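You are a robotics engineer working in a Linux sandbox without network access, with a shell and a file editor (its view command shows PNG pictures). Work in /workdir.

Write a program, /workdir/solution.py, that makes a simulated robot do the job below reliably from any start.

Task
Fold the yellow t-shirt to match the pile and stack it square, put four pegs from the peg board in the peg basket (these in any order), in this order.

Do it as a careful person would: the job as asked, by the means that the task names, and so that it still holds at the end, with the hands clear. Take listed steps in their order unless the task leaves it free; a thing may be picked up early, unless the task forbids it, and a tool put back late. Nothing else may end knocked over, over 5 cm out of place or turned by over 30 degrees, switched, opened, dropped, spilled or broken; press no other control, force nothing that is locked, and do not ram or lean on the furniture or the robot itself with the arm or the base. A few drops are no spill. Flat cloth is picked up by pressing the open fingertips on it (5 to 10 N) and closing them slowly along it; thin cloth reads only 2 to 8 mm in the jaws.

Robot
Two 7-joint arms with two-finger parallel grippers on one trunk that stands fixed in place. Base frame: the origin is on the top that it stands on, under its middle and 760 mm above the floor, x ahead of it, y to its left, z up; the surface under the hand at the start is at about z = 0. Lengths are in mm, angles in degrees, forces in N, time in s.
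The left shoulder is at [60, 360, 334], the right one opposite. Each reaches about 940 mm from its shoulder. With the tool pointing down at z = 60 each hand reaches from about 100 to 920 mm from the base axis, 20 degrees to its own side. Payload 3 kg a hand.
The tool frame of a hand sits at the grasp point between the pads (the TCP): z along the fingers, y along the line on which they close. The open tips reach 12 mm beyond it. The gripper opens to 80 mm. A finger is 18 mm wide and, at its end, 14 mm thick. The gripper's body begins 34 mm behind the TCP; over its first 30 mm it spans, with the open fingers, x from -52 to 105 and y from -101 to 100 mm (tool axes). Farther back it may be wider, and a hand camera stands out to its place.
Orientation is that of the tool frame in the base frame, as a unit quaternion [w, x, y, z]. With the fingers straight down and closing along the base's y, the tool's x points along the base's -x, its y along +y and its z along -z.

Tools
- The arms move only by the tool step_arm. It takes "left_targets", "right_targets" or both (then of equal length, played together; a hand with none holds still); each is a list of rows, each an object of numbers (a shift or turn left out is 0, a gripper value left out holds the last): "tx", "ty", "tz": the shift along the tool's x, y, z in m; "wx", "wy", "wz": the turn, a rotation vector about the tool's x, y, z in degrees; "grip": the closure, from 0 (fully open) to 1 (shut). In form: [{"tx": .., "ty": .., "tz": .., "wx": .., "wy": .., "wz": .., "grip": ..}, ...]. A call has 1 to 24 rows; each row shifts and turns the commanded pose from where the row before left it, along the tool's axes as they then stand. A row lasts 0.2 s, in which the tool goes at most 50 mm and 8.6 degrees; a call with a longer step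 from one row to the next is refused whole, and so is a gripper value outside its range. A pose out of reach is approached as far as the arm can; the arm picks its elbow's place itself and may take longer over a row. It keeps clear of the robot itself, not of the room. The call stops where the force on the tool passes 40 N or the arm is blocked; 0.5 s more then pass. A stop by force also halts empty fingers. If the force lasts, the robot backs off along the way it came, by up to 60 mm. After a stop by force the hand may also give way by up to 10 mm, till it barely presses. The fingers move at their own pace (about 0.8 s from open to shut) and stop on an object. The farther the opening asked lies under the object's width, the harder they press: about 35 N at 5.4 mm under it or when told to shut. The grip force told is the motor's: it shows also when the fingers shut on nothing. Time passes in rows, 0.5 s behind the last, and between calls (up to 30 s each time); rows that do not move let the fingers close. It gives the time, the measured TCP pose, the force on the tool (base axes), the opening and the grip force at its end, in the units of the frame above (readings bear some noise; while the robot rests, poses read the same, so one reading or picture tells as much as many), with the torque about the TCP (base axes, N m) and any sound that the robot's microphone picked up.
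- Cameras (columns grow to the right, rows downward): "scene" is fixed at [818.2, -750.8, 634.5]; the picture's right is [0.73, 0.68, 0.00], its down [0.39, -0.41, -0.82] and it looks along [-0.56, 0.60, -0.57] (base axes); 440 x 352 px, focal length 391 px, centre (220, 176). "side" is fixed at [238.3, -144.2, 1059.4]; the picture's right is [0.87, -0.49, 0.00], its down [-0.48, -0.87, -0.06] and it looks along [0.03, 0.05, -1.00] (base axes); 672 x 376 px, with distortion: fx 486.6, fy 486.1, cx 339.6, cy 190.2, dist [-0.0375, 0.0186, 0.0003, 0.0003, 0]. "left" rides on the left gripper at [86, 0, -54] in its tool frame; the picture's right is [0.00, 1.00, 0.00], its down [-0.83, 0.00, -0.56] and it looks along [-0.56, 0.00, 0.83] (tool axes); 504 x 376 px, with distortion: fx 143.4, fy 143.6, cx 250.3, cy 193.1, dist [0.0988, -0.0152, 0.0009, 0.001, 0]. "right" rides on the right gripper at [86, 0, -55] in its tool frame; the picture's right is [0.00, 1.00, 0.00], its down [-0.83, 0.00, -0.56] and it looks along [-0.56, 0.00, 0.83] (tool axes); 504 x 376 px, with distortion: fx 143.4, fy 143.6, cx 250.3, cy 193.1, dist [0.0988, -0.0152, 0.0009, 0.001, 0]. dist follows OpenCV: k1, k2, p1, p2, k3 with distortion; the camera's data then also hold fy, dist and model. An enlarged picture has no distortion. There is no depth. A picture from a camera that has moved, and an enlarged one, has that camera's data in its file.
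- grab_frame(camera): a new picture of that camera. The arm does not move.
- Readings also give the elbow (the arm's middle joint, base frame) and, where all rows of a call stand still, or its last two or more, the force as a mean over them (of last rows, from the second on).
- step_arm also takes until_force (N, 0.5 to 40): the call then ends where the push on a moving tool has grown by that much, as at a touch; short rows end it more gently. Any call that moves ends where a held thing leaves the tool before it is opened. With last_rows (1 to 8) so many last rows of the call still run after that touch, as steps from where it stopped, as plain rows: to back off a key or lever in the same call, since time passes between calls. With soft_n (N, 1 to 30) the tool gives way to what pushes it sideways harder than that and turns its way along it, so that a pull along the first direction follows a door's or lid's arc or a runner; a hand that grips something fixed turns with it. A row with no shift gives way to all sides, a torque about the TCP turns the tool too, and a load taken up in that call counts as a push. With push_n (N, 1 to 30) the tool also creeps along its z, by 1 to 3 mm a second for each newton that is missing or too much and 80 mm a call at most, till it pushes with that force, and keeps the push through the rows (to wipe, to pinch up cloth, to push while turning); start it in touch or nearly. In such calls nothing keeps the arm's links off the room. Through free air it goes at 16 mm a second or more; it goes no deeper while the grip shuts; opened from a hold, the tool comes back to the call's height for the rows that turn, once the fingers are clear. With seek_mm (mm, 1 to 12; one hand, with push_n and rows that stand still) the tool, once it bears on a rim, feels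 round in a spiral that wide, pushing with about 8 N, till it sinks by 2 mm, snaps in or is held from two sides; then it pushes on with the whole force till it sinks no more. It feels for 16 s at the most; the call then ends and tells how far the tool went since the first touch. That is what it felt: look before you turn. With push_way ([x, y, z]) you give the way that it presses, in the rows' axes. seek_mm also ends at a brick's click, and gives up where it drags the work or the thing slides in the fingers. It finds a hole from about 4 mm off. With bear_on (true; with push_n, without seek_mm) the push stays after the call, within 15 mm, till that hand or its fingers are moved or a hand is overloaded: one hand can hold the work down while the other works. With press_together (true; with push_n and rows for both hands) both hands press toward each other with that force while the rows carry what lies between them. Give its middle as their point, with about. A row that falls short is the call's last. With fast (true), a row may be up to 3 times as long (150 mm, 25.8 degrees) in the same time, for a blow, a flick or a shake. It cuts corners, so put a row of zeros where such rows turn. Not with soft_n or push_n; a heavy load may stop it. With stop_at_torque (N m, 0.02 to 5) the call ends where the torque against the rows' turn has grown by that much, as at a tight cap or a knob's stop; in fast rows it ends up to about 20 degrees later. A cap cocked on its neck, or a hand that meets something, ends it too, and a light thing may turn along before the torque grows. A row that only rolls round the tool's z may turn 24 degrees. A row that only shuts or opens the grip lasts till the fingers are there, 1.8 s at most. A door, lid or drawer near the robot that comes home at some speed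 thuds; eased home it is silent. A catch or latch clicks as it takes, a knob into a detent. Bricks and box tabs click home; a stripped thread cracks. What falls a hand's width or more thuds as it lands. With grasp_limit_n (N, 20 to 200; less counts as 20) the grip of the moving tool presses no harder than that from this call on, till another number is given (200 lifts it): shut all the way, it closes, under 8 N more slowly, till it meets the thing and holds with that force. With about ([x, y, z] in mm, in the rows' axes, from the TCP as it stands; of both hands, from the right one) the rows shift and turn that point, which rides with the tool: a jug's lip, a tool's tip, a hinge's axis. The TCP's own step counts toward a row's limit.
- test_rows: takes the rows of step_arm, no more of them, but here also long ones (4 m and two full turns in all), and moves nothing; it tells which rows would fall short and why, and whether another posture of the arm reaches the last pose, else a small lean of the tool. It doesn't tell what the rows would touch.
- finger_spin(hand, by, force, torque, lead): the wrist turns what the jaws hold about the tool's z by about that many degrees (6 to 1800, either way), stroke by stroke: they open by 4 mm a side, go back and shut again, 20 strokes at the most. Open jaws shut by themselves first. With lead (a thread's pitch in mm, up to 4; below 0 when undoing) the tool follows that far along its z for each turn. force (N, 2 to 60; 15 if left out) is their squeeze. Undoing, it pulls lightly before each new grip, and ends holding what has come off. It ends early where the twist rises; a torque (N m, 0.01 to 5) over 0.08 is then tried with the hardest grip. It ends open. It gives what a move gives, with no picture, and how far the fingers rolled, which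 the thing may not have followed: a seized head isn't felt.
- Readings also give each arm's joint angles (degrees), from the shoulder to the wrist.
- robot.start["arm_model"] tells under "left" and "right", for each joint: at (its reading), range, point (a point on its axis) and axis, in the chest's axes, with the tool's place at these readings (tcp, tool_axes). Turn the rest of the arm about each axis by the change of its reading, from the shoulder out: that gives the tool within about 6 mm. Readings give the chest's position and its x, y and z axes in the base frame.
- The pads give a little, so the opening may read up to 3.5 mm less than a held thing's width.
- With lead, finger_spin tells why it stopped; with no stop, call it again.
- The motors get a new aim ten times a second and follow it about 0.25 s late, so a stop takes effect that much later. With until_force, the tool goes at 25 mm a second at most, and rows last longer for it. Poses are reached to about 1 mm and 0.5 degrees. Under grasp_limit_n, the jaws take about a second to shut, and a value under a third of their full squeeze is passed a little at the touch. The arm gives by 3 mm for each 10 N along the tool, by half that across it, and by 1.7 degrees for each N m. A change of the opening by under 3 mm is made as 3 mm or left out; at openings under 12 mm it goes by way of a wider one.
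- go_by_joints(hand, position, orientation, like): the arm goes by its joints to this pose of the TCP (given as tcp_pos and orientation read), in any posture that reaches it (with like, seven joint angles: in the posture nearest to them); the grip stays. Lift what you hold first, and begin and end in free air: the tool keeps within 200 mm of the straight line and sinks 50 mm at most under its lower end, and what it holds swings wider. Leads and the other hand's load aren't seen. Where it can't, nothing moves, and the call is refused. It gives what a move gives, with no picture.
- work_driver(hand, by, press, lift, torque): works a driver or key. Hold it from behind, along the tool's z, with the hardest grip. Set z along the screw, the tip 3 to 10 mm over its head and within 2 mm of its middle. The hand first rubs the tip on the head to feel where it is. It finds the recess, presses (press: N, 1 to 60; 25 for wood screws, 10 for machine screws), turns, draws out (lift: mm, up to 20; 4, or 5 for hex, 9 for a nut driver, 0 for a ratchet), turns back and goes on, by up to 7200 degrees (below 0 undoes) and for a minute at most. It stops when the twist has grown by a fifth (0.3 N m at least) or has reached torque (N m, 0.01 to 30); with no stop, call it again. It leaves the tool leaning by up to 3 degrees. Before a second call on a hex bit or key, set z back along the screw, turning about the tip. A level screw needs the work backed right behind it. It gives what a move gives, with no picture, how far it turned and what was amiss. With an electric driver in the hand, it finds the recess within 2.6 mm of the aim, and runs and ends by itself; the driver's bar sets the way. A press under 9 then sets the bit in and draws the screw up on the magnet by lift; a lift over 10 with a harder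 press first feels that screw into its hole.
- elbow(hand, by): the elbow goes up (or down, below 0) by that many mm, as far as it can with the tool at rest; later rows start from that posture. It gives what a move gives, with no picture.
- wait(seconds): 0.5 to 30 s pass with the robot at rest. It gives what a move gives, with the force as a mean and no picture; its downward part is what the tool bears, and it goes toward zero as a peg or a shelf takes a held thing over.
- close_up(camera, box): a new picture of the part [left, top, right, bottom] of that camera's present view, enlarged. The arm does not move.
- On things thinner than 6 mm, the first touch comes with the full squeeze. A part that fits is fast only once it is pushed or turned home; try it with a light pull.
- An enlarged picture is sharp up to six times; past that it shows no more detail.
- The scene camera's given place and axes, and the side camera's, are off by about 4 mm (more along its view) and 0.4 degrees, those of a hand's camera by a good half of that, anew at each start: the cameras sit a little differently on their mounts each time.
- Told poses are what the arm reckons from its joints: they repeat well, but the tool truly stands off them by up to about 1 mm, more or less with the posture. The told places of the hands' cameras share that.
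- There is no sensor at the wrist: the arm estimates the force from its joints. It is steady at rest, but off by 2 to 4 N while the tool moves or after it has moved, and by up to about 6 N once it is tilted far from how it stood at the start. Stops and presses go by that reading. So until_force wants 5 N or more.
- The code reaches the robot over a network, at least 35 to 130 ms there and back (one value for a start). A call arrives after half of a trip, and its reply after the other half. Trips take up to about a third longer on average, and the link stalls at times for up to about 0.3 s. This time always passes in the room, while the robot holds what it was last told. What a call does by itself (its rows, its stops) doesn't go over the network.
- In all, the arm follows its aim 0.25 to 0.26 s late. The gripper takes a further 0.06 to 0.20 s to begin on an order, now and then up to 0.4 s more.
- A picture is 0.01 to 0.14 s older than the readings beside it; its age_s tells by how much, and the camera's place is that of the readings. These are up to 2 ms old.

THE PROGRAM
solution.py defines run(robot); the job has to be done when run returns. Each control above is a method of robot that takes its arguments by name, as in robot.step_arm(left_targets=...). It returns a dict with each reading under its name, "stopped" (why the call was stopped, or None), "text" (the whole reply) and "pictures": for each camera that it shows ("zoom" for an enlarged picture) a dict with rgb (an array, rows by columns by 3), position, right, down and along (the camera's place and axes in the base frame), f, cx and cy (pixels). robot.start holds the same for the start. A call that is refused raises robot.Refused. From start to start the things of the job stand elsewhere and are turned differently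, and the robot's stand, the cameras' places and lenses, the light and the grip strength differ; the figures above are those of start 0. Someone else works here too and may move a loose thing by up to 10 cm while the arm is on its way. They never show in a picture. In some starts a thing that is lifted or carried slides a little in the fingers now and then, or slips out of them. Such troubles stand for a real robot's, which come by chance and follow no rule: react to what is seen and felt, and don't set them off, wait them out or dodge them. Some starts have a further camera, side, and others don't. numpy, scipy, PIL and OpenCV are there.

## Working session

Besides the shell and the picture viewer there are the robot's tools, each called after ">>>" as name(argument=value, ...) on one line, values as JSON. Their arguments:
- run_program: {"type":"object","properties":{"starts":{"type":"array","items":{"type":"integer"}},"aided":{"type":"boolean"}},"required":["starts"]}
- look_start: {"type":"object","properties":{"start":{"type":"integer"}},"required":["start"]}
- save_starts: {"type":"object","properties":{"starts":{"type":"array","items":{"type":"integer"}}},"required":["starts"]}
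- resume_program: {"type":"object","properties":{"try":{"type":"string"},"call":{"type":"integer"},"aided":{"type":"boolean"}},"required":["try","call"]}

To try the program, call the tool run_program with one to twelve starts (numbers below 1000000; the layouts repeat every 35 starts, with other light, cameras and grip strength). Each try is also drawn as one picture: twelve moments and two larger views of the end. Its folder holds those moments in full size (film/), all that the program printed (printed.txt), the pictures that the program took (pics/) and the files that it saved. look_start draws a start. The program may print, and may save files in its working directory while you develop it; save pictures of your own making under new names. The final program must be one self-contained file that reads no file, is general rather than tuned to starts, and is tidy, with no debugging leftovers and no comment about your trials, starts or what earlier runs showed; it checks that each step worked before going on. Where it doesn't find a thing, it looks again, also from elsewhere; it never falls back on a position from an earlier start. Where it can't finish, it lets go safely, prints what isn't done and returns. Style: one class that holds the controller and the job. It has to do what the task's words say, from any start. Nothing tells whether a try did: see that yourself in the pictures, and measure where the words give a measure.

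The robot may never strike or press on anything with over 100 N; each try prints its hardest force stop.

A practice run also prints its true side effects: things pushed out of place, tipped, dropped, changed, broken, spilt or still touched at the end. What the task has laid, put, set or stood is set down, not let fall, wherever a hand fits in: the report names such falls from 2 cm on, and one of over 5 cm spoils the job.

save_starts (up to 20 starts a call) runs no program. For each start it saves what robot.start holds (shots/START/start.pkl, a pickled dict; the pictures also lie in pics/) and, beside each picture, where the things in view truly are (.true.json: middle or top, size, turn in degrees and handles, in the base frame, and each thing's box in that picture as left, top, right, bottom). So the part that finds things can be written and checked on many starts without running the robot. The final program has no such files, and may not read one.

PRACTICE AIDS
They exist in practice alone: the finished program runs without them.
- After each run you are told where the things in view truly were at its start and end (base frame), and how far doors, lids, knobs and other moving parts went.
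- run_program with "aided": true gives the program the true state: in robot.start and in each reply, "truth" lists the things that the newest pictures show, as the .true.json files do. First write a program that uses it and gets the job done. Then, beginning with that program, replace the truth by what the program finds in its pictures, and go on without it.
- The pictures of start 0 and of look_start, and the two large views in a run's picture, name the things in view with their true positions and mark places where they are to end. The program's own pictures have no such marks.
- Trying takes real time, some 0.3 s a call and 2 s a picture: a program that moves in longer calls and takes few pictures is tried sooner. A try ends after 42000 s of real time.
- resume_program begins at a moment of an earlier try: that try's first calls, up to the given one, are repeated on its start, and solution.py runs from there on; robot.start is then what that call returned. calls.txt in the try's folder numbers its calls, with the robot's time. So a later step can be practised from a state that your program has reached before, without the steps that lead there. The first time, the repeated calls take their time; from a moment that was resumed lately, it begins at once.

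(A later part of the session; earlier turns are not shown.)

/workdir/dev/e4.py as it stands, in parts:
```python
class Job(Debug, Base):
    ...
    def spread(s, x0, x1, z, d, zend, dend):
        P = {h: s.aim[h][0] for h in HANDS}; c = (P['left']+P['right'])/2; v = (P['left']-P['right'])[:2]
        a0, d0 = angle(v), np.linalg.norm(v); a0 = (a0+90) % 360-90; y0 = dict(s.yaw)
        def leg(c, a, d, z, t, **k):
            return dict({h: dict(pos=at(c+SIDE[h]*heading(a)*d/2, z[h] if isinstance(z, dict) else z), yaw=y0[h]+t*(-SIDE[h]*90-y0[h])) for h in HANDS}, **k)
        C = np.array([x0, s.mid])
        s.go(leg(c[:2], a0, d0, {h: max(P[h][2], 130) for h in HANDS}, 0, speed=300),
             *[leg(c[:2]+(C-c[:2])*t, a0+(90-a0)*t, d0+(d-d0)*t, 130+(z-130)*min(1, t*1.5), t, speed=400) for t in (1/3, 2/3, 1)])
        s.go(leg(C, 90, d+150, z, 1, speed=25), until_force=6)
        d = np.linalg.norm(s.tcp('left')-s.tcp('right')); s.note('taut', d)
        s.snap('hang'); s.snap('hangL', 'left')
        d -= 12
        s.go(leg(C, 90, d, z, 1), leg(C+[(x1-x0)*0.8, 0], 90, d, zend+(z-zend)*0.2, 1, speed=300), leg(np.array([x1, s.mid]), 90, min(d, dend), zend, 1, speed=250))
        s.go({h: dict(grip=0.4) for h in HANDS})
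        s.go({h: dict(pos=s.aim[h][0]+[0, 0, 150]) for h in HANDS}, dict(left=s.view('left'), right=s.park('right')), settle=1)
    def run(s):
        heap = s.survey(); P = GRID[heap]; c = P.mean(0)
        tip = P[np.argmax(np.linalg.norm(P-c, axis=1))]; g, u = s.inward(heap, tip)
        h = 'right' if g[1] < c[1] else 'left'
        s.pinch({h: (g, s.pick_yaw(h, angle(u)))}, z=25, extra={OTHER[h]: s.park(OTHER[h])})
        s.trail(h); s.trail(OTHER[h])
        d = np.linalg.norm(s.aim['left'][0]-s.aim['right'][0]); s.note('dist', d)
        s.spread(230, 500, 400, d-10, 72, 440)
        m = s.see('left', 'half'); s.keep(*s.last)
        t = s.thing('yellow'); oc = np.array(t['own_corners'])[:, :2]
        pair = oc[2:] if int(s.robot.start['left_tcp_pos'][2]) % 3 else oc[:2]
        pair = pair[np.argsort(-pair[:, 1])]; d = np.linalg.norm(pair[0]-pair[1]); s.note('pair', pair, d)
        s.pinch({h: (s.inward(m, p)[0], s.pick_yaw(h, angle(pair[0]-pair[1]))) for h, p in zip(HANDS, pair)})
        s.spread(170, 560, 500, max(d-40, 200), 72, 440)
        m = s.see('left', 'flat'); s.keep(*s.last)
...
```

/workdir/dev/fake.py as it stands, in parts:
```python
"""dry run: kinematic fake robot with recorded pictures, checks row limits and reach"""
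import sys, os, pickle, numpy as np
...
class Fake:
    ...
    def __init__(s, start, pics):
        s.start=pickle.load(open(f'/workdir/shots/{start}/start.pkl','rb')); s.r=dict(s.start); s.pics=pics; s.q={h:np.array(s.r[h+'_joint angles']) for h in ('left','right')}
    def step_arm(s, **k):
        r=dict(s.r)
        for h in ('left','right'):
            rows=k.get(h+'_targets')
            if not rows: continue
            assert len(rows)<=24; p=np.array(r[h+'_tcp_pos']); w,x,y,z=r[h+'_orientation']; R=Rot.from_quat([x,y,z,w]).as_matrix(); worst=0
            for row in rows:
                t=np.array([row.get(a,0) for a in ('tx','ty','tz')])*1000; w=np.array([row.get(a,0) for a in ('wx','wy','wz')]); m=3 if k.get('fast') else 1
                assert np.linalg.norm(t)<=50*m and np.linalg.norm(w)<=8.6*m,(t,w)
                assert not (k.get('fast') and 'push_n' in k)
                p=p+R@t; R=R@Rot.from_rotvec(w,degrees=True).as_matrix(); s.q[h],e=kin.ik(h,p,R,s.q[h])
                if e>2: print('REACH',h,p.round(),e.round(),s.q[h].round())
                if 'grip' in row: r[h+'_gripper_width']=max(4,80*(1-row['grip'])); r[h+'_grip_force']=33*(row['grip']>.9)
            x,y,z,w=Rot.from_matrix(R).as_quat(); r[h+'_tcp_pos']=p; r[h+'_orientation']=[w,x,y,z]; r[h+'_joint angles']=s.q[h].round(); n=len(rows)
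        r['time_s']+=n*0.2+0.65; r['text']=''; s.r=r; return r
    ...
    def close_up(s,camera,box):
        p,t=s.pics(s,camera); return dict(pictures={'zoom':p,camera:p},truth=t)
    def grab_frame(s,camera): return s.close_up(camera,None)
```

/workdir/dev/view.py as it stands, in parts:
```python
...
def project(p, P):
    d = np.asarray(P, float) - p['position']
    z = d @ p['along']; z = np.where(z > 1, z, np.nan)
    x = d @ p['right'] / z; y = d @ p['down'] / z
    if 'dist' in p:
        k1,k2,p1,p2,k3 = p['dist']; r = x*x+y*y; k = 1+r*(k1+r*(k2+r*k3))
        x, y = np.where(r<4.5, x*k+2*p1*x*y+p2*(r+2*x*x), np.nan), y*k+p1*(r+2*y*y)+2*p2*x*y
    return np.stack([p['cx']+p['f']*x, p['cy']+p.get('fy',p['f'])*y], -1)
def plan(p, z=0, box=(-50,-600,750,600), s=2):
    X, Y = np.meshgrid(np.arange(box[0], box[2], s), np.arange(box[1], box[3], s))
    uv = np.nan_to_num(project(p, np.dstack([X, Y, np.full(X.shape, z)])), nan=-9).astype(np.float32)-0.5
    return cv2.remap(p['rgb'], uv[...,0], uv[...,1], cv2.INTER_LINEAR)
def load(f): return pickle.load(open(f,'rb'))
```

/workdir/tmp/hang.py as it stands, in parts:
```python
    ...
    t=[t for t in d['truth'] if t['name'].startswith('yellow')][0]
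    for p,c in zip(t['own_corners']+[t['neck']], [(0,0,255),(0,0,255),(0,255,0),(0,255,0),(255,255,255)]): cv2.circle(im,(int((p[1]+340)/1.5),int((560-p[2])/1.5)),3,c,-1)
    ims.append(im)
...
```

```bash
cd /workdir; cp dev/core.py dev/core_old.py; cat > dev/core.py <<'E'
import numpy as np
import cv2
from scipy import ndimage as ndi
from scipy.spatial.transform import Rotation as Rot

HANDS = ('left', 'right')
SIDE = {'left': 1.0, 'right': -1.0}
OTHER = {'left': 'right', 'right': 'left'}
SHOULDER = {'left': np.array([60.0, 360.0]), 'right': np.array([60.0, -360.0])}
CELL = 2.0
ORIGIN = np.array([-40.0, -600.0])
GRID = np.dstack(np.meshgrid(ORIGIN[0] + CELL * np.arange(400), ORIGIN[1] + CELL * np.arange(600)))
norm = np.linalg.norm


def unit(v):
    v = np.asarray(v, float)
    return v / max(norm(v), 1e-9)


def heading(deg):
    return np.array([np.cos(np.radians(deg)), np.sin(np.radians(deg))])


def angle(v):
    return float(np.degrees(np.arctan2(v[1], v[0])))


def wrap(deg, near=0.0, period=360):
    return near + (deg - near + period / 2) % period - period / 2


def at(xy, z):
    return np.array([xy[0], xy[1], z], float)


def disc(mm):
    n = 2 * int(round(mm / CELL)) + 1
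    return cv2.getStructuringElement(cv2.MORPH_ELLIPSE, (n, n))


def grow(mask, mm):
    op = cv2.dilate if mm > 0 else cv2.erode
    return op(mask.astype(np.uint8), disc(abs(mm))) > 0


def parts(mask, least=0.0):
    labels, n = ndi.label(mask)
    sizes = np.bincount(labels.ravel(), minlength=n + 1)[1:] * CELL ** 2
    return [labels == i + 1 for i in np.argsort(-sizes) if sizes[i] >= least]


def sample(plan, points):
    cells = (np.asarray(points, float) - ORIGIN) / CELL
    return ndi.map_coordinates(plan.astype(np.float32), [np.atleast_1d(cells[..., 1]), np.atleast_1d(cells[..., 0])],
                               order=1).reshape(cells.shape[:-1])


def outline(mask):
    rings = cv2.findContours(mask.astype(np.uint8), cv2.RETR_EXTERNAL, cv2.CHAIN_APPROX_NONE)[0]
    return max(rings, key=len)[:, 0] * CELL + ORIGIN


def corners(mask, radius=30):
    """Convex corners of a shape: (tip, unit vector inward, share of a disc round the tip that is filled)."""
    ring, kernel = outline(mask), disc(radius).astype(np.float32)
    filled = sample(cv2.filter2D(mask.astype(np.float32), -1, kernel / kernel.sum()), ring)
    found, points = [], GRID[mask]
    for i in np.argsort(filled):
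        if filled[i] < 0.43 and filled[i] <= filled[norm(ring - ring[i], axis=1) < radius].min():
            if all(norm(ring[i] - c[0]) > radius for c in found):
                near = points[norm(points - ring[i], axis=1) < 1.3 * radius]
                found.append((ring[i], unit(near.mean(0) - ring[i]), filled[i]))
    return found


def rectangle(mask, near, span=25):
    """Middle, direction, length and width of the rectangle that a shape's sides follow."""
    points, ring, best = GRID[mask], outline(mask), None
    for a in near + np.arange(-span, span + 0.1, 0.5):
        axes = np.array([heading(a), heading(a + 90)])
        low, high = np.percentile(points @ axes.T, [5, 95], axis=0)
        middle, half = (low + high) / 2, (high - low) / 1.8
        miss = np.minimum(abs((abs(ring @ axes.T - middle) - half).max(1)), 10).mean()
        if best is None or miss < best[0]:
            best = miss, middle @ axes, a, 2 * half[0], 2 * half[1]
    return best[1:]


def project(pic, points):
    d = np.asarray(points, float) - pic['position']
    depth = d @ pic['along']
    depth = np.where(depth > 1.0, depth, np.nan)
    x, y = d @ pic['right'] / depth, d @ pic['down'] / depth
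    if pic.get('dist') is not None:
        k1, k2, p1, p2, k3 = pic['dist']
        r = x * x + y * y
        k = np.where(r < 4.5, 1 + r * (k1 + r * (k2 + r * k3)), np.nan)
        x, y = x * k + 2 * p1 * x * y + p2 * (r + 2 * x * x), y * k + p1 * (r + 2 * y * y) + 2 * p2 * x * y
    return np.stack([pic['cx'] + pic['f'] * x, pic['cy'] + pic.get('fy', pic['f']) * y], -1)


def flatten(pic, z, grid=GRID):
    uv = project(pic, np.dstack([grid, np.full(grid.shape[:2], float(z))]))
    uv = np.nan_to_num(uv, nan=-9.0).astype(np.float32) - 0.5
    h, w = pic['rgb'].shape[:2]
    seen = (uv[..., 0] >= 0) & (uv[..., 0] <= w - 1) & (uv[..., 1] >= 0) & (uv[..., 1] <= h - 1)
    return cv2.remap(pic['rgb'], uv[..., 0], uv[..., 1], cv2.INTER_LINEAR).astype(np.float32), seen


class Trouble(Exception):
    pass


class Base:
    def __init__(self, robot):
        self.robot = robot
        self.pose, self.yaw = {}, {h: -SIDE[h] * 90 for h in HANDS}
        self.read(robot.start)

    def note(self, *a): pass
    def keep(self, *a, **k): pass

    def read(self, reply):
        self.reading = reply
        for h in HANDS:
            w, x, y, z = reply[h + '_orientation']
            R = Rot.from_quat([x, y, z, w]).as_matrix()
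            self.pose[h] = (np.array(reply[h + '_tcp_pos'], float), R)
            self.yaw[h] = wrap(angle(R[:2, 1] + [R[1, 0], -R[0, 0]]) - 90, -SIDE[h] * 90)

    def tcp(self, hand):
        return self.pose[hand][0]

    @staticmethod
    def reach_lean(hand, pos):
        out = np.asarray(pos[:2]) - SHOULDER[hand]
        far = np.interp(pos[2], [200, 400, 560, 650], [750, 700, 600, 520])
        near = np.interp(pos[2], [200, 450], [270, 170])
        return unit(out) * (np.clip((norm(out) - far) * 0.2, 0, 35) - np.clip((near - norm(out)) * 0.25, 0, 35))

    def attitude(self, hand, pos, yaw, lean=None):
        lean = self.reach_lean(hand, pos) if lean is None else lean
        turn = Rot.from_rotvec([lean[1], -lean[0], 0], degrees=True) * Rot.from_euler('z', yaw, degrees=True)
        return turn.as_matrix() @ np.diag([-1.0, 1.0, -1.0])

    def go(self, *legs, **options):
        """Each leg: {hand: dict(pos, yaw, lean, grip), 'speed': mm/s, 'rows': least}."""
        hands = [h for h in HANDS if any(h in leg for leg in legs)]
        tracks = {h: [] for h in hands}
        now = {h: (*self.pose[h], self.yaw[h]) for h in hands}
        for leg in legs:
            n, spans = leg.get('rows', 1), {}
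            for h in hands:
                goal = leg.get(h, {})
                p, R, was = now[h]
                q, yaw = np.array(goal.get('pos', p), float), goal.get('yaw', was)
                Q = self.attitude(h, q, yaw, goal.get('lean')) if 'yaw' in goal else R
                spin = Rot.from_euler('z', yaw - was, degrees=True).as_matrix()
                rest = Rot.from_matrix((spin @ R).T @ Q).as_rotvec(degrees=True)
                n = max(n, norm(q - p) / (0.2 * leg.get('speed', 450)), (abs(yaw - was) + norm(rest)) / 22)
                spans[h] = (p, R, q, yaw - was, rest, goal.get('grip'))
                now[h] = (q, Q, yaw)
            n = int(np.ceil(n))
            for h, (p, R, q, turn, rest, grip) in spans.items():
                for s in np.arange(1, n + 1) / n:
                    spin = Rot.from_euler('z', turn * s, degrees=True).as_matrix()
                    tracks[h].append((p + (q - p) * s, spin @ R @ Rot.from_rotvec(rest * s, degrees=True).as_matrix(), grip))
        self.play(tracks, **options)

    def play(self, tracks, **options):
        total = len(next(iter(tracks.values())))
        for first in range(0, total, 24):
            args, goals = dict(options), {}
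            for h, track in tracks.items():
                p, R = self.pose[h]
                rows = args[h + '_targets'] = []
                for q, Q, grip in track[first:first + 24]:
                    shift = R.T @ (q - p) / 1000
                    turn = Rot.from_matrix(R.T @ Q).as_rotvec(degrees=True)
                    if norm(shift) > 0.049 or norm(turn) > 8.4:
                        args['fast'] = True
                    rows.append(dict(zip(('tx', 'ty', 'tz', 'wx', 'wy', 'wz'), np.round(np.r_[shift, turn], 7).tolist())))
                    if grip is not None:
                        rows[-1]['grip'] = float(grip)
                    p, R = q, Q
                goals[h] = p
            self.read(self.robot.step_arm(**args))
            self.note('step', {k: v for k, v in args.items() if 'targets' not in k}, len(rows), goals)
            stopped = self.reading['stopped']
            if stopped and 'until_force' in options and 'as was asked' in stopped:
                return
            if stopped:
                raise Trouble(stopped)
            if 'push_n' not in options and any(norm(self.tcp(h) - goals[h]) > 15 for h in tracks):
                raise Trouble('an arm fell short of its goal')

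    def repose(self, hand, pos, yaw, lean=None, **_):
        """Go to a pose by the joints, ending with the elbow upright."""
        bearing = angle(np.asarray(pos[:2]) - SHOULDER[hand])
        like = [-SIDE[hand] * bearing, 0, 0, 125, 0, 50, SIDE[hand] * (yaw - bearing)]
        x, y, z, w = Rot.from_matrix(self.attitude(hand, pos, yaw, lean)).as_quat()
        try:
            self.read(self.robot.go_by_joints(hand=hand, position=[float(v) for v in pos],
                                              orientation=[float(v) for v in (w, x, y, z)], like=[float(v) for v in like]))
            self.note('step', 'joints', hand, {hand: pos})
        except self.robot.Refused as why:
            self.note('refused', hand, str(why))
        return norm(self.tcp(hand) - pos) < 15

    def travel(self, *legs):
        """Move empty hands through free air, and mend an arm's posture if it has twisted."""
        goals = {h: legs[-1][h] for h in HANDS if h in legs[-1]}
        try:
            self.go(*legs)
        except Trouble:
            if self.reading['stopped']:
                raise
        for _ in range(2):
            for h, goal in goals.items():
                joints = self.reading[h + '_joint angles']
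                if norm(self.tcp(h) - goal['pos']) > 15 or abs(joints[2]) > 75 or abs(joints[4]) > 75:
                    self.repose(h, **goal)
            if all(norm(self.tcp(h) - goal['pos']) <= 15 for h, goal in goals.items()):
                return
        raise Trouble('a hand cannot get to its place')

    def photo(self, hand, points):
        p, R = self.pose[hand]
        lens = self.robot.start['pictures'][hand]
        cam = dict(lens, position=p + R @ [86, 0, -54.5], right=R @ [0, 1, 0], down=R @ [-0.827, 0, -0.562], along=R @ [-0.562, 0, 0.827])
        uv = project(cam, points)
        low = np.clip(np.nanmin(uv, 0), 2, [440, 260])
        high = np.clip(np.nanmax(uv, 0), low + 40, [502, 330])
        reply = self.robot.close_up(camera=hand, box=[int(v) for v in (*low, *high)])
        self.truth = reply.get('truth')
        return reply['pictures']['zoom']

    @staticmethod
    def tones(image, seen):
        bright = image.max(2)
        dark = seen & (bright < np.percentile(bright[seen], 25))
        table = np.median(image[dark], 0) + 8
        cast = (table / table.mean()) ** 0.7
        r, g, b = np.moveaxis(cv2.GaussianBlur(image, (0, 0), 0.6) / cast, 2, 0)
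        level = table.mean() - 8
        warm = seen & (r - b > 0.36 * r) & (r - b > 0.45 * level + 8)
        blue = seen & (b - r > 0.22 * b) & (b > 1.3 * level + 10)
        return warm, blue, (g - b) / np.maximum(r - b, 1)
E
cat > dev/dbg.py <<'E'
import time, pickle
class Debug:
    t0 = time.time(); k = 0; truth = None; known = None
    def note(s, *a):
        r = s.reading
        f = lambda v: ' '.join('%.0f' % x for x in v)
        with open('log.txt', 'a') as o:
            if a[0] == 'step':
                goals = a[-1]
                print('[%4.0f|%5.1f]' % (time.time()-s.t0, r['time_s']), *a[1:-1], *['%s %s (%s) F %s w%.1f g%.0f j%d/%d' % (h[0].upper(), f(r[h+'_tcp_pos']), f(np.array(goals[h])-r[h+'_tcp_pos']), f(r[h+'_ft_force']), r[h+'_gripper_width'], r[h+'_grip_force'], *r[h+'_joint angles'][1:3]) for h in goals], file=o)
                std = tuple(k+':' for k in r)
                extra = [l for l in r['text'].split('\n') if l.strip() and not l.startswith(std) and not l.startswith(('chest', 'truth', 'stops so far'))]
                if extra: print('      ', str(extra)[:500], file=o)
                with open('joints.txt', 'a') as j: print(r['time_s'], r['left_joint angles'], r['right_joint angles'], file=j)
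            else: print('   ', *[np.round(x, 1).tolist() if isinstance(x, (np.ndarray, float)) else x for x in a], file=o)
    def thing(s, name):
        for t in s.truth or []:
            if t['name'].startswith(name) and 'centre' in t: return t
    def keep(s, name, pic=None, image=None, mask=None, marks=(), lines=(), **more):
        s.k += 1; name = '%02d_%s' % (s.k, name)
        pickle.dump(dict(pic=pic, truth=s.truth, mask=None if mask is None else np.packbits(mask), marks=marks, lines=lines, time=s.reading['time_s'], edge=getattr(s, 'edge', None), things=np.packbits(s.things) if hasattr(s, 'things') else None, **more), open(name+'.pkl', 'wb'))
        t = s.thing('yellow')
        if t: s.note('truth', name, t['own_corners'], t['neck'], t['lies_open'], t['top_z'])
        if image is None:
            cv2.imwrite(name+'.jpg', pic['rgb'][:, :, ::-1]); return
        im = np.ascontiguousarray(np.clip(image, 0, 255).astype(np.uint8)[:, :, ::-1])
        px = lambda p: tuple(int(round(v)) for v in (np.array(p[:2])-ORIGIN)/CELL)
        if mask is not None: cv2.drawContours(im, cv2.findContours(mask.astype(np.uint8), 0, 1)[0], -1, (255, 0, 255), 1)
        for l in lines: cv2.polylines(im, [np.array([px(p) for p in l])], True, (255, 255, 0), 1)
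        if t:
            for p, c in zip(t['own_corners']+[t['neck']], [(0,0,255),(0,0,255),(0,255,0),(0,255,0),(255,255,255)]): cv2.circle(im, px(p), 3, c, -1)
        for p in marks: cv2.drawMarker(im, px(p), (255, 0, 0), 0, 12, 2)
        ys = GRID[mask][:, 1] if mask is not None and mask.any() else np.zeros(1)
        top = int(np.clip((1200-600-ys.mean())/2-160, 0, 280))
        cv2.imwrite(name+'.jpg', im[::-1][top:top+320, 50:360])
    def snap(s, name, cam='scene'):
        r = s.robot.grab_frame(camera=cam); s.truth = r.get('truth'); s.keep(name, r['pictures'][cam])
E
cat > dev/e5.py <<'E'
class Job(Debug, Base):
    def park(s, h): return dict(pos=[360, SIDE[h]*400, 340], yaw=-SIDE[h]*80, grip=0.5)
    def view(s, h, x=340, y=None, z=560): return dict(pos=[x, (s.mid if y is None else y)-SIDE[h]*10, z], yaw=-SIDE[h]*90, lean=(0, SIDE[h]*15), grip=0.5)
    def area(s, x0=60, x1=660, w=310, y=None): return [[x, (s.mid if y is None else y)+d, 0] for x in (x0, x1) for d in (-w, w)]
    def clear(s, **goals):
        up = {h: dict(pos=at(s.tcp(h), max(s.tcp(h)[2], 150))) for h in HANDS}
        out = {h: dict(pos=[np.clip(s.tcp(h)[0], 250, 500), SIDE[h]*max(SIDE[h]*s.tcp(h)[1], 170), max(s.tcp(h)[2], 250)]) for h in HANDS}
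        legs = [dict(up, speed=300)] if min(s.tcp(h)[2] for h in HANDS) < 140 else []
        if s.tcp('left')[1]-s.tcp('right')[1] < 150: legs.append(out)
        s.travel(*legs, goals)
    def survey(s):
        s.mid = -10; s.things = np.zeros(GRID.shape[:2], bool)
        s.clear(left=s.view('left'), right=s.park('right'))
        pic = s.photo('left', s.area(w=480)); im, seen = flatten(pic, 5); warm, blue, hue = s.tones(im, seen)
        warm = grow(grow(warm, 2), -2)
        ps = parts(grow(grow(warm, -8), 8), 3000)
        heap = min(ps, key=lambda m: norm(GRID[m].mean(0)-[360, 0]))
        heap = ndi.binary_fill_holes(warm & grow(heap, 20))
        rest = np.any(parts((warm | blue) & ~heap, 400), 0)
        lane = rest & (abs(GRID[..., 1]) < 100) & (GRID[..., 0] > 480)
        s.edge = np.median(GRID[lane][:, 0])
        s.things = ndi.binary_fill_holes(rest & (GRID[..., 0] < s.edge-12) & (GRID[..., 0] > 150))
        ys = GRID[s.things & (GRID[..., 0] > 350)][:, 1]; s.lo, s.hi = ys[ys < 0].max(), ys[ys > 0].min(); s.mid = (s.lo+s.hi)/2
        s.room = ndi.distance_transform_edt(~s.things)*CELL
        s.note('edge', s.edge, 'lane', s.lo, s.hi); s.keep('survey', pic, im, heap | s.things)
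    def look(s, name, z=6):
        if norm(s.tcp('left')-s.view('left')['pos']) > 60: s.clear(left=s.view('left'), right=s.park('right'))
        pic = s.photo('left', s.area()); im, seen = flatten(pic, z); warm, blue, hue = s.tones(im, seen)
        m = warm & ~grow(s.things, 4) & (GRID[..., 0] < s.edge-7)
        m = ndi.binary_fill_holes(parts(grow(grow(m, -4), 4))[0]); s.last = (name, pic, im, m)
        s.red = (grow(m, -6) & (hue < 0.3)).sum()*CELL**2
        return m
    def pinch(s, spots, z=24, gap=36):
        """spots: {hand: (point, yaw)}"""
        aims = {}
        for h, (p, yaw) in spots.items():
            across = heading(yaw); lean = s.reach_lean(h, at(p, 0)) @ across
            if sample(s.room, p-across*70) < 35: lean = min(lean, -8)
            elif sample(s.room, p+across*40) < 25: lean = max(lean, 9)
            aims[h] = dict(yaw=yaw, lean=across*lean, grip=1-gap/80)
        s.travel({h: dict(a, pos=at(spots[h][0], 140)) for h, a in aims.items()})
        s.go(dict({h: dict(pos=at(spots[h][0], z+26)) for h in aims}, speed=250), dict({h: dict(pos=at(spots[h][0], z)) for h in aims}, speed=80))
        g = 1-gap/80
        steps = (g, g, g+(1-g)*.35, g+(1-g)*.7, 1.0) if s.var % 2 else (g, g, g, 1.0)
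        s.play({h: [(*s.pose[h], v) for v in steps] for h in aims}, push_n=7)
    def held(s, h): return s.reading[h+'_gripper_width'] > 1.0
    def line(s, c, a, d, z, lean=None, **more):
        return dict({h: dict(pos=at(np.array(c, float)+SIDE[h]*heading(a)*d/2, z), yaw=a-90-SIDE[h]*90, lean=lean) for h in HANDS}, **more)
    def span(s):
        p, q = s.tcp('left')[:2], s.tcp('right')[:2]
        return (p+q)/2, wrap(angle(p-q), 90), norm(p-q)
    def hoist(s, p, q, C, z, a1=90, gap=36):
        a = wrap(angle(p-q), 90)
        s.pinch(dict(left=(p, a-180), right=(q, a)), gap=gap)
        c, a, d = s.span(); C = np.array(C, float)
        s.go(s.line(c, a, d, 120, speed=300), *[s.line(c+(C-c)*t*t, a+(a1-a)*t, d, 120+(z-120)*t, speed=400) for t in (1/3, 2/3, 1)])
        if not all(map(s.held, HANDS)): raise Trouble('missed')
    def stretch(s, most=560):
        c, a, d = s.span()
        s.go(s.line(c, a, most, s.tcp('left')[2], speed=25), until_force=6)
        d = s.span()[2]; s.note('taut', d); return d
    def let_go(s, gap=36):
        s.go({h: dict(grip=1-gap/80) for h in HANDS})
    def order(s, p, q):
        if abs(p[1]-q[1]) < 0.3*norm(p-q):
            near, far = sorted((p, q), key=lambda v: v[0])
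            return (near, far) if p[1]+q[1] > 0 else (far, near)
        return (p, q) if p[1] > q[1] else (q, p)
    def spread(s, p, q):
        s.hoist(*s.order(p, q), (240, s.mid/2), 480)
        d = s.stretch()-20
        x0 = np.interp(d, [300, 490], [150, 200]); z0 = np.interp(d, [300, 490], [430, 340]); x1 = s.edge-45
        z1 = np.interp(d, [300, 360], [35, 70])
        s.go(s.line((x0, s.mid/2), 90, d, z0+40, speed=250), s.line((x0+15, s.mid/2), 90, d, z0, speed=250),
             s.line((x1-50, s.mid), 90, d, z1+60, speed=280), s.line((x1, s.mid), 90, min(d, s.hi-s.lo-30), z1, speed=200))
        s.ends = [s.tcp(h)[:2] for h in HANDS]; s.let_go()
    def lay_by_hem(s, p, q):
        s.hoist(p, q, (s.edge-40, s.mid), 480, gap=30)
        d = s.stretch(340)-10; s.snap('hang')
        x1 = s.edge-430
        far, low = [(70, 390), (20, 430), (110, 380)][s.var % 3]
        s.go(s.line((s.edge+far, s.mid), 90, d, 470, speed=250), s.line((s.edge+far-15, s.mid), 90, d, low, speed=200),
             s.line((x1+60, s.mid*0.6), 90, d, 95, speed=250), s.line((x1+12, s.mid*0.5), 90, d, 26, speed=150))
        s.ends = [s.tcp(h)[:2] for h in HANDS]; s.let_go(30)
    def turn(s, p, q):
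        s.hoist(p, q, (380, s.mid-100), 480, a1=0, gap=30)
        d = s.span()[2]
        s.go(s.line((380, s.mid-110), 0, d, 290, speed=300), s.line((380, s.mid+40), 0, d, 85, speed=250), s.line((380, s.mid+90), 0, d, 28, speed=200))
        s.ends = [s.tcp(h)[:2] for h in HANDS]; s.let_go(30)
    def grasps(s, m):
        out = []
        for tip, u, f in corners(m):
            g = tip+u*16
            if sample(s.room, g) > 22 and 135 < g[0] < s.edge-16: out.append((g, f))
        return out
    def choose(s, m):
        G = s.grasps(m)
        if s.ends is None:
            return max(((a[0], b[0]) for a in G for b in G), key=lambda t: norm(t[0]-t[1]))
        ends = [min(G, key=lambda g: norm(g[0]-e)+150*g[1])[0] for e in s.ends]
        n = heading(angle(s.ends[0]-s.ends[1])+90)
        tip = max(G, key=lambda g: abs((g[0]-s.ends[0]) @ n)-150*g[1])[0]
        ends.sort(key=lambda e: norm(e-tip))
        return tip, ends[0] if norm(ends[0]-tip) > 170 else ends[1]
    def hem(s, m):
        t = s.thing('yellow'); oc = np.array(t['own_corners']); C = corners(m)
        hits = [min(C, key=lambda c: norm(c[0]-p[:2])) for p in oc[:2]]
        if all(norm(c[0]-p[:2]) < 32 and abs(p[2]) < 30 for c, p in zip(hits, oc)) and norm(oc[0]-oc[1]) > 200:
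            return [c[0]+c[1]*17 for c in hits]
    def flat(s, m):
        t = s.thing('yellow'); oc = np.array(t['own_corners'])[:, :2]; n = np.array(t['neck'][:2]); o = oc[:2].mean(0)
        s.note('flat?', norm(oc[0]-oc[1]), norm(oc[2]-oc[3]), norm(n-o), 'area', m.sum()*4, 'red', s.red)
        return norm(oc[0]-oc[1]) > 270 and norm(n-o) > 350 and abs(angle(n-o)) < 20
    def recover(s):
        for h in HANDS:
            if s.held(h) and s.reading[h+'_gripper_width'] < 15 and s.tcp(h)[2] > 100:
                o = OTHER[h]
                if not (s.held(o) and s.reading[o+'_gripper_width'] < 15): s.go({o: s.park(o)}, {h: dict(pos=[300, s.mid, 400], yaw=-SIDE[h]*90)}, {h: dict(pos=[470, s.mid, 60]), 'speed': 250})
                else:
                    c, a, d = s.span(); s.go(s.line((380, s.mid), 90, min(d, 300), 300), s.line((450, s.mid), 90, min(d, 300), 70, speed=250))
                break
        s.let_go(); s.ends = None
    def open_out(s):
        s.ends = None; last = None
        for k in range(7):
            if s.reading['time_s'] > 105: break
            try:
                m = s.look('c%d' % k); hem = s.hem(m); s.note('red', s.red)
                if last == 'hem' and s.flat(m) and s.red < 500:
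                    s.keep(*s.last); return m
                pair = hem or s.choose(m); s.keep(*s.last, marks=pair, ends=s.ends, last=last)
                if hem and last == 'hem' and s.red >= 500: last = 'turn'; s.turn(*s.order(*hem))
                elif hem and last == 'turn': last = 'hem'; s.lay_by_hem(*sorted(hem, key=lambda p: p[0]))
                elif hem: last = 'hem'; s.lay_by_hem(*s.order(*hem))
                else: last = 'spread'; s.spread(*pair)
            except Trouble as e:
                s.note('TROUBLE', str(e)); last = None; s.recover()
        m = s.look('end'); s.keep(*s.last, ends=s.ends, last=last)
        return m if last == 'hem' and s.flat(m) else None
    def flip(s, spots, goals, gap=30, z=24, low=32):
        s.pinch(spots, gap=gap, z=z)
        P = {h: s.tcp(h)[:2] for h in spots}; legs = []
        for t in np.radians([25, 55, 90, 125, 155, 180]):
            legs.append(dict({h: dict(pos=at(P[h]+(goals[h]-P[h])*(1-np.cos(t))/2, 18+(low-18)*t/np.pi+0.40*norm(goals[h]-P[h])*np.sin(t))) for h in spots}, speed=180))
        s.go(*legs); s.let_go(gap)
    def fold(s, m):
        t = s.thing('yellow'); oc = np.array(t['own_corners'])[:, :2]; n = np.array(t['neck'][:2])
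        o = oc[:2].mean(0); a = angle(n-o); ev, eu = heading(a), heading(a+90); f = 95
        for near in HANDS:
            sd = SIDE[near]; far = OTHER[near]; ring = outline(m); U, V = (ring-o) @ eu*sd, (ring-o) @ ev
            hem = ring[np.argmax(U-V)]+ev*12-eu*sd*13
            tip = ring[np.argmax(np.where(V > 230, U, 0))]; P = GRID[m]; tip = tip+unit(P[norm(P-tip, axis=1) < 45].mean(0)-tip)*18
            spots = {near: (hem, a-sd*90), far: (tip, a+sd*90)}
            goals = {h: p-2*((p-o) @ eu*sd-f)*eu*sd for h, (p, _) in spots.items()}
            s.keep(*s.last, marks=[hem, tip, *goals.values()])
            s.flip(spots, goals); m = s.look('side', 10)
        c, a, L, W = rectangle(m, a); ev, eu = heading(a), heading(a+90); s.note('strip', c, a, L, W)
        ring = outline(m); U, V = (ring-c) @ eu, (ring-c) @ ev
        spots = {h: (ring[np.argmax(SIDE[h]*U-V)]+ev*13-eu*SIDE[h]*16, a-SIDE[h]*90) for h in HANDS}
        goals = {h: c+ev*(L/2-2*229+L-13-8+0*L-L+L)+eu*SIDE[h]*(W/2-18) for h in HANDS}
        line = c+ev*(L/2-229)
        goals = {h: line+ev*((line-spots[h][0]) @ ev)+eu*SIDE[h]*(W/2-16) for h in HANDS}
        s.keep(*s.last, marks=[p for p, _ in spots.values()]+list(goals.values()))
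        s.flip(spots, goals, gap=36, z=28, low=45)
        pile = s.pile()
        m = s.look('packet', 18); c, a, L, W = rectangle(m, a); ev, eu = heading(a), heading(a+90); s.note('packet', c, a, L, W)
        inset = [14, 24][s.var//2 % 2]
        spots = {h: (c-ev*(L/2-inset)+eu*SIDE[h]*(W/2-20), a-SIDE[h]*90) for h in HANDS}
        s.keep(*s.last, marks=[p for p, _ in spots.values()])
        s.pinch(spots, z=36, gap=2*inset+18)
        c, a, d = s.span(); C, A, PL, PW = pile; e = heading(A); far = C+e*(PL/2-inset); near = far-e*(L+10); top = 52
        zz = top+L+20; tilt = -e*np.interp(norm(near+heading(A+90)*d/2-SHOULDER['left']), [150, 300], [40, 0])
        s.go(s.line(c+ev*50, a, d, 130, speed=200), s.line(c+ev*120, a, d, zz, speed=200), s.line((near+e*100+c+ev*120)/2, (a+A+90)/2, d, zz+25, speed=250), s.line(near+e*80, A+90, d, zz+25, tilt*.6, speed=250), s.line(near, A+90, d, zz+10, tilt, speed=150))
        s.snap('carry')
        s.go(s.line(near+e*12, A+90, d, zz-22, tilt, speed=150), s.line(far-e*90, A+90, d, top+125, tilt*.3, speed=150), s.line(far-e*25, A+90, d, top+65, speed=150), s.line(far, A+90, d, top+30, speed=100))
        s.let_go(40); s.pile('stack')
    def pile(s, name='pile'):
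        s.clear(left=s.view('left', 380, 300, 480), right=s.park('right'))
        pic = s.photo('left', s.area(160, 600, 200, 330)); im, seen = flatten(pic, 48 if name == 'pile' else 68); warm, blue, hue = s.tones(im, seen)
        m = ndi.binary_fill_holes(parts(grow(grow(blue if name == 'pile' else warm & (hue > .62), -4), 4))[0]); r = rectangle(m, 5, 40); t = s.thing('folded blue')
        s.note(name, *r, t); s.keep(name, pic, im, m)
        if name == 'stack': s.snap('stack')
        return (np.array(t['centre'][:2]), t['yaw']-90, 229, 189) if t else r
    def run(s):
        s.var = int(abs(s.robot.start['left_tcp_pos'][0])+abs(s.robot.start['left_tcp_pos'][2])) % 12; s.note('var', s.var)
        s.survey()
        m = s.open_out()
        if m is not None: s.fold(m)
def run(robot):
    j = Job(robot)
    try: j.run()
    except Exception:
        import traceback; j.note(traceback.format_exc()); print('crash')
E
sed -i '/goals = {h: c+ev\*(L\/2-2\*229/d' dev/e5.py
python - <<'E'
import pickle
for s in range(35):
    d=pickle.load(open(f'/workdir/shots/{s}/start.pkl','rb')); p=d['left_tcp_pos']; print(s,int(abs(p[0])+abs(p[2]))%12,[round(v) for v in p],[round(v) for v in d['right_tcp_pos']],end=' | ')
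E
```

```text
0 8 [666, 6, 303] [389, -472, 351] | 1 4 [556, -66, 300] [398, -412, 283] | 2 1 [483, -48, 371] [430, -516, 275] | 3 6 [596, -97, 311] [476, -507, 316] | 4 8 [555, 69, 293] [400, -387, 341] | 5 10 [554, -81, 284] [448, -494, 273] | 6 2 [535, 44, 343] [477, -473, 283] | 7 4 [556, -54, 324] [417, -501, 316] | 8 11 [598, -53, 301] [402, -445, 371] | 9 1 [558, -45, 344] [399, -476, 363] | 10 10 [556, -65, 270] [351, -439, 271] | 11 1 [604, -50, 262] [339, -477, 288] | 12 8 [567, -60, 281] [350, -543, 341] | 13 4 [556, -60, 336] [436, -488, 299] | 14 11 [557, -54, 270] [330, -479, 325] | 15 6 [554, -78, 328] [396, -542, 260] | 16 7 [549, -109, 347] [465, -508, 347] | 17 11 [558, -53, 317] [360, -527, 308] | 18 4 [530, -18, 291] [462, -487, 310] | 19 0 [542, -39, 370] [403, -465, 370] | 20 11 [589, 34, 346] [458, -429, 362] | 21 8 [574, -58, 286] [400, -457, 341] | 22 10 [550, -107, 337] [419, -526, 260] | 23 9 [484, -31, 366] [404, -567, 369] | 24 9 [558, -50, 340] [448, -527, 368] | 25 3 [557, -2, 299] [402, -516, 280] | 26 5 [621, -64, 284] [425, -481, 370] | 27 11 [559, 44, 341] [462, -514, 371] | 28 11 [602, -36, 309] [467, -512, 370] | 29 2 [485, -22, 286] [480, -469, 286] | 30 11 [484, -29, 295] [374, -572, 264] | 31 7 [485, -21, 362] [389, -563, 298] | 32 9 [578, 23, 344] [472, -436, 314] | 33 1 [557, -55, 333] [362, -380, 341] | 34 11 [485, -20, 271] [344, -393, 301] | 
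```

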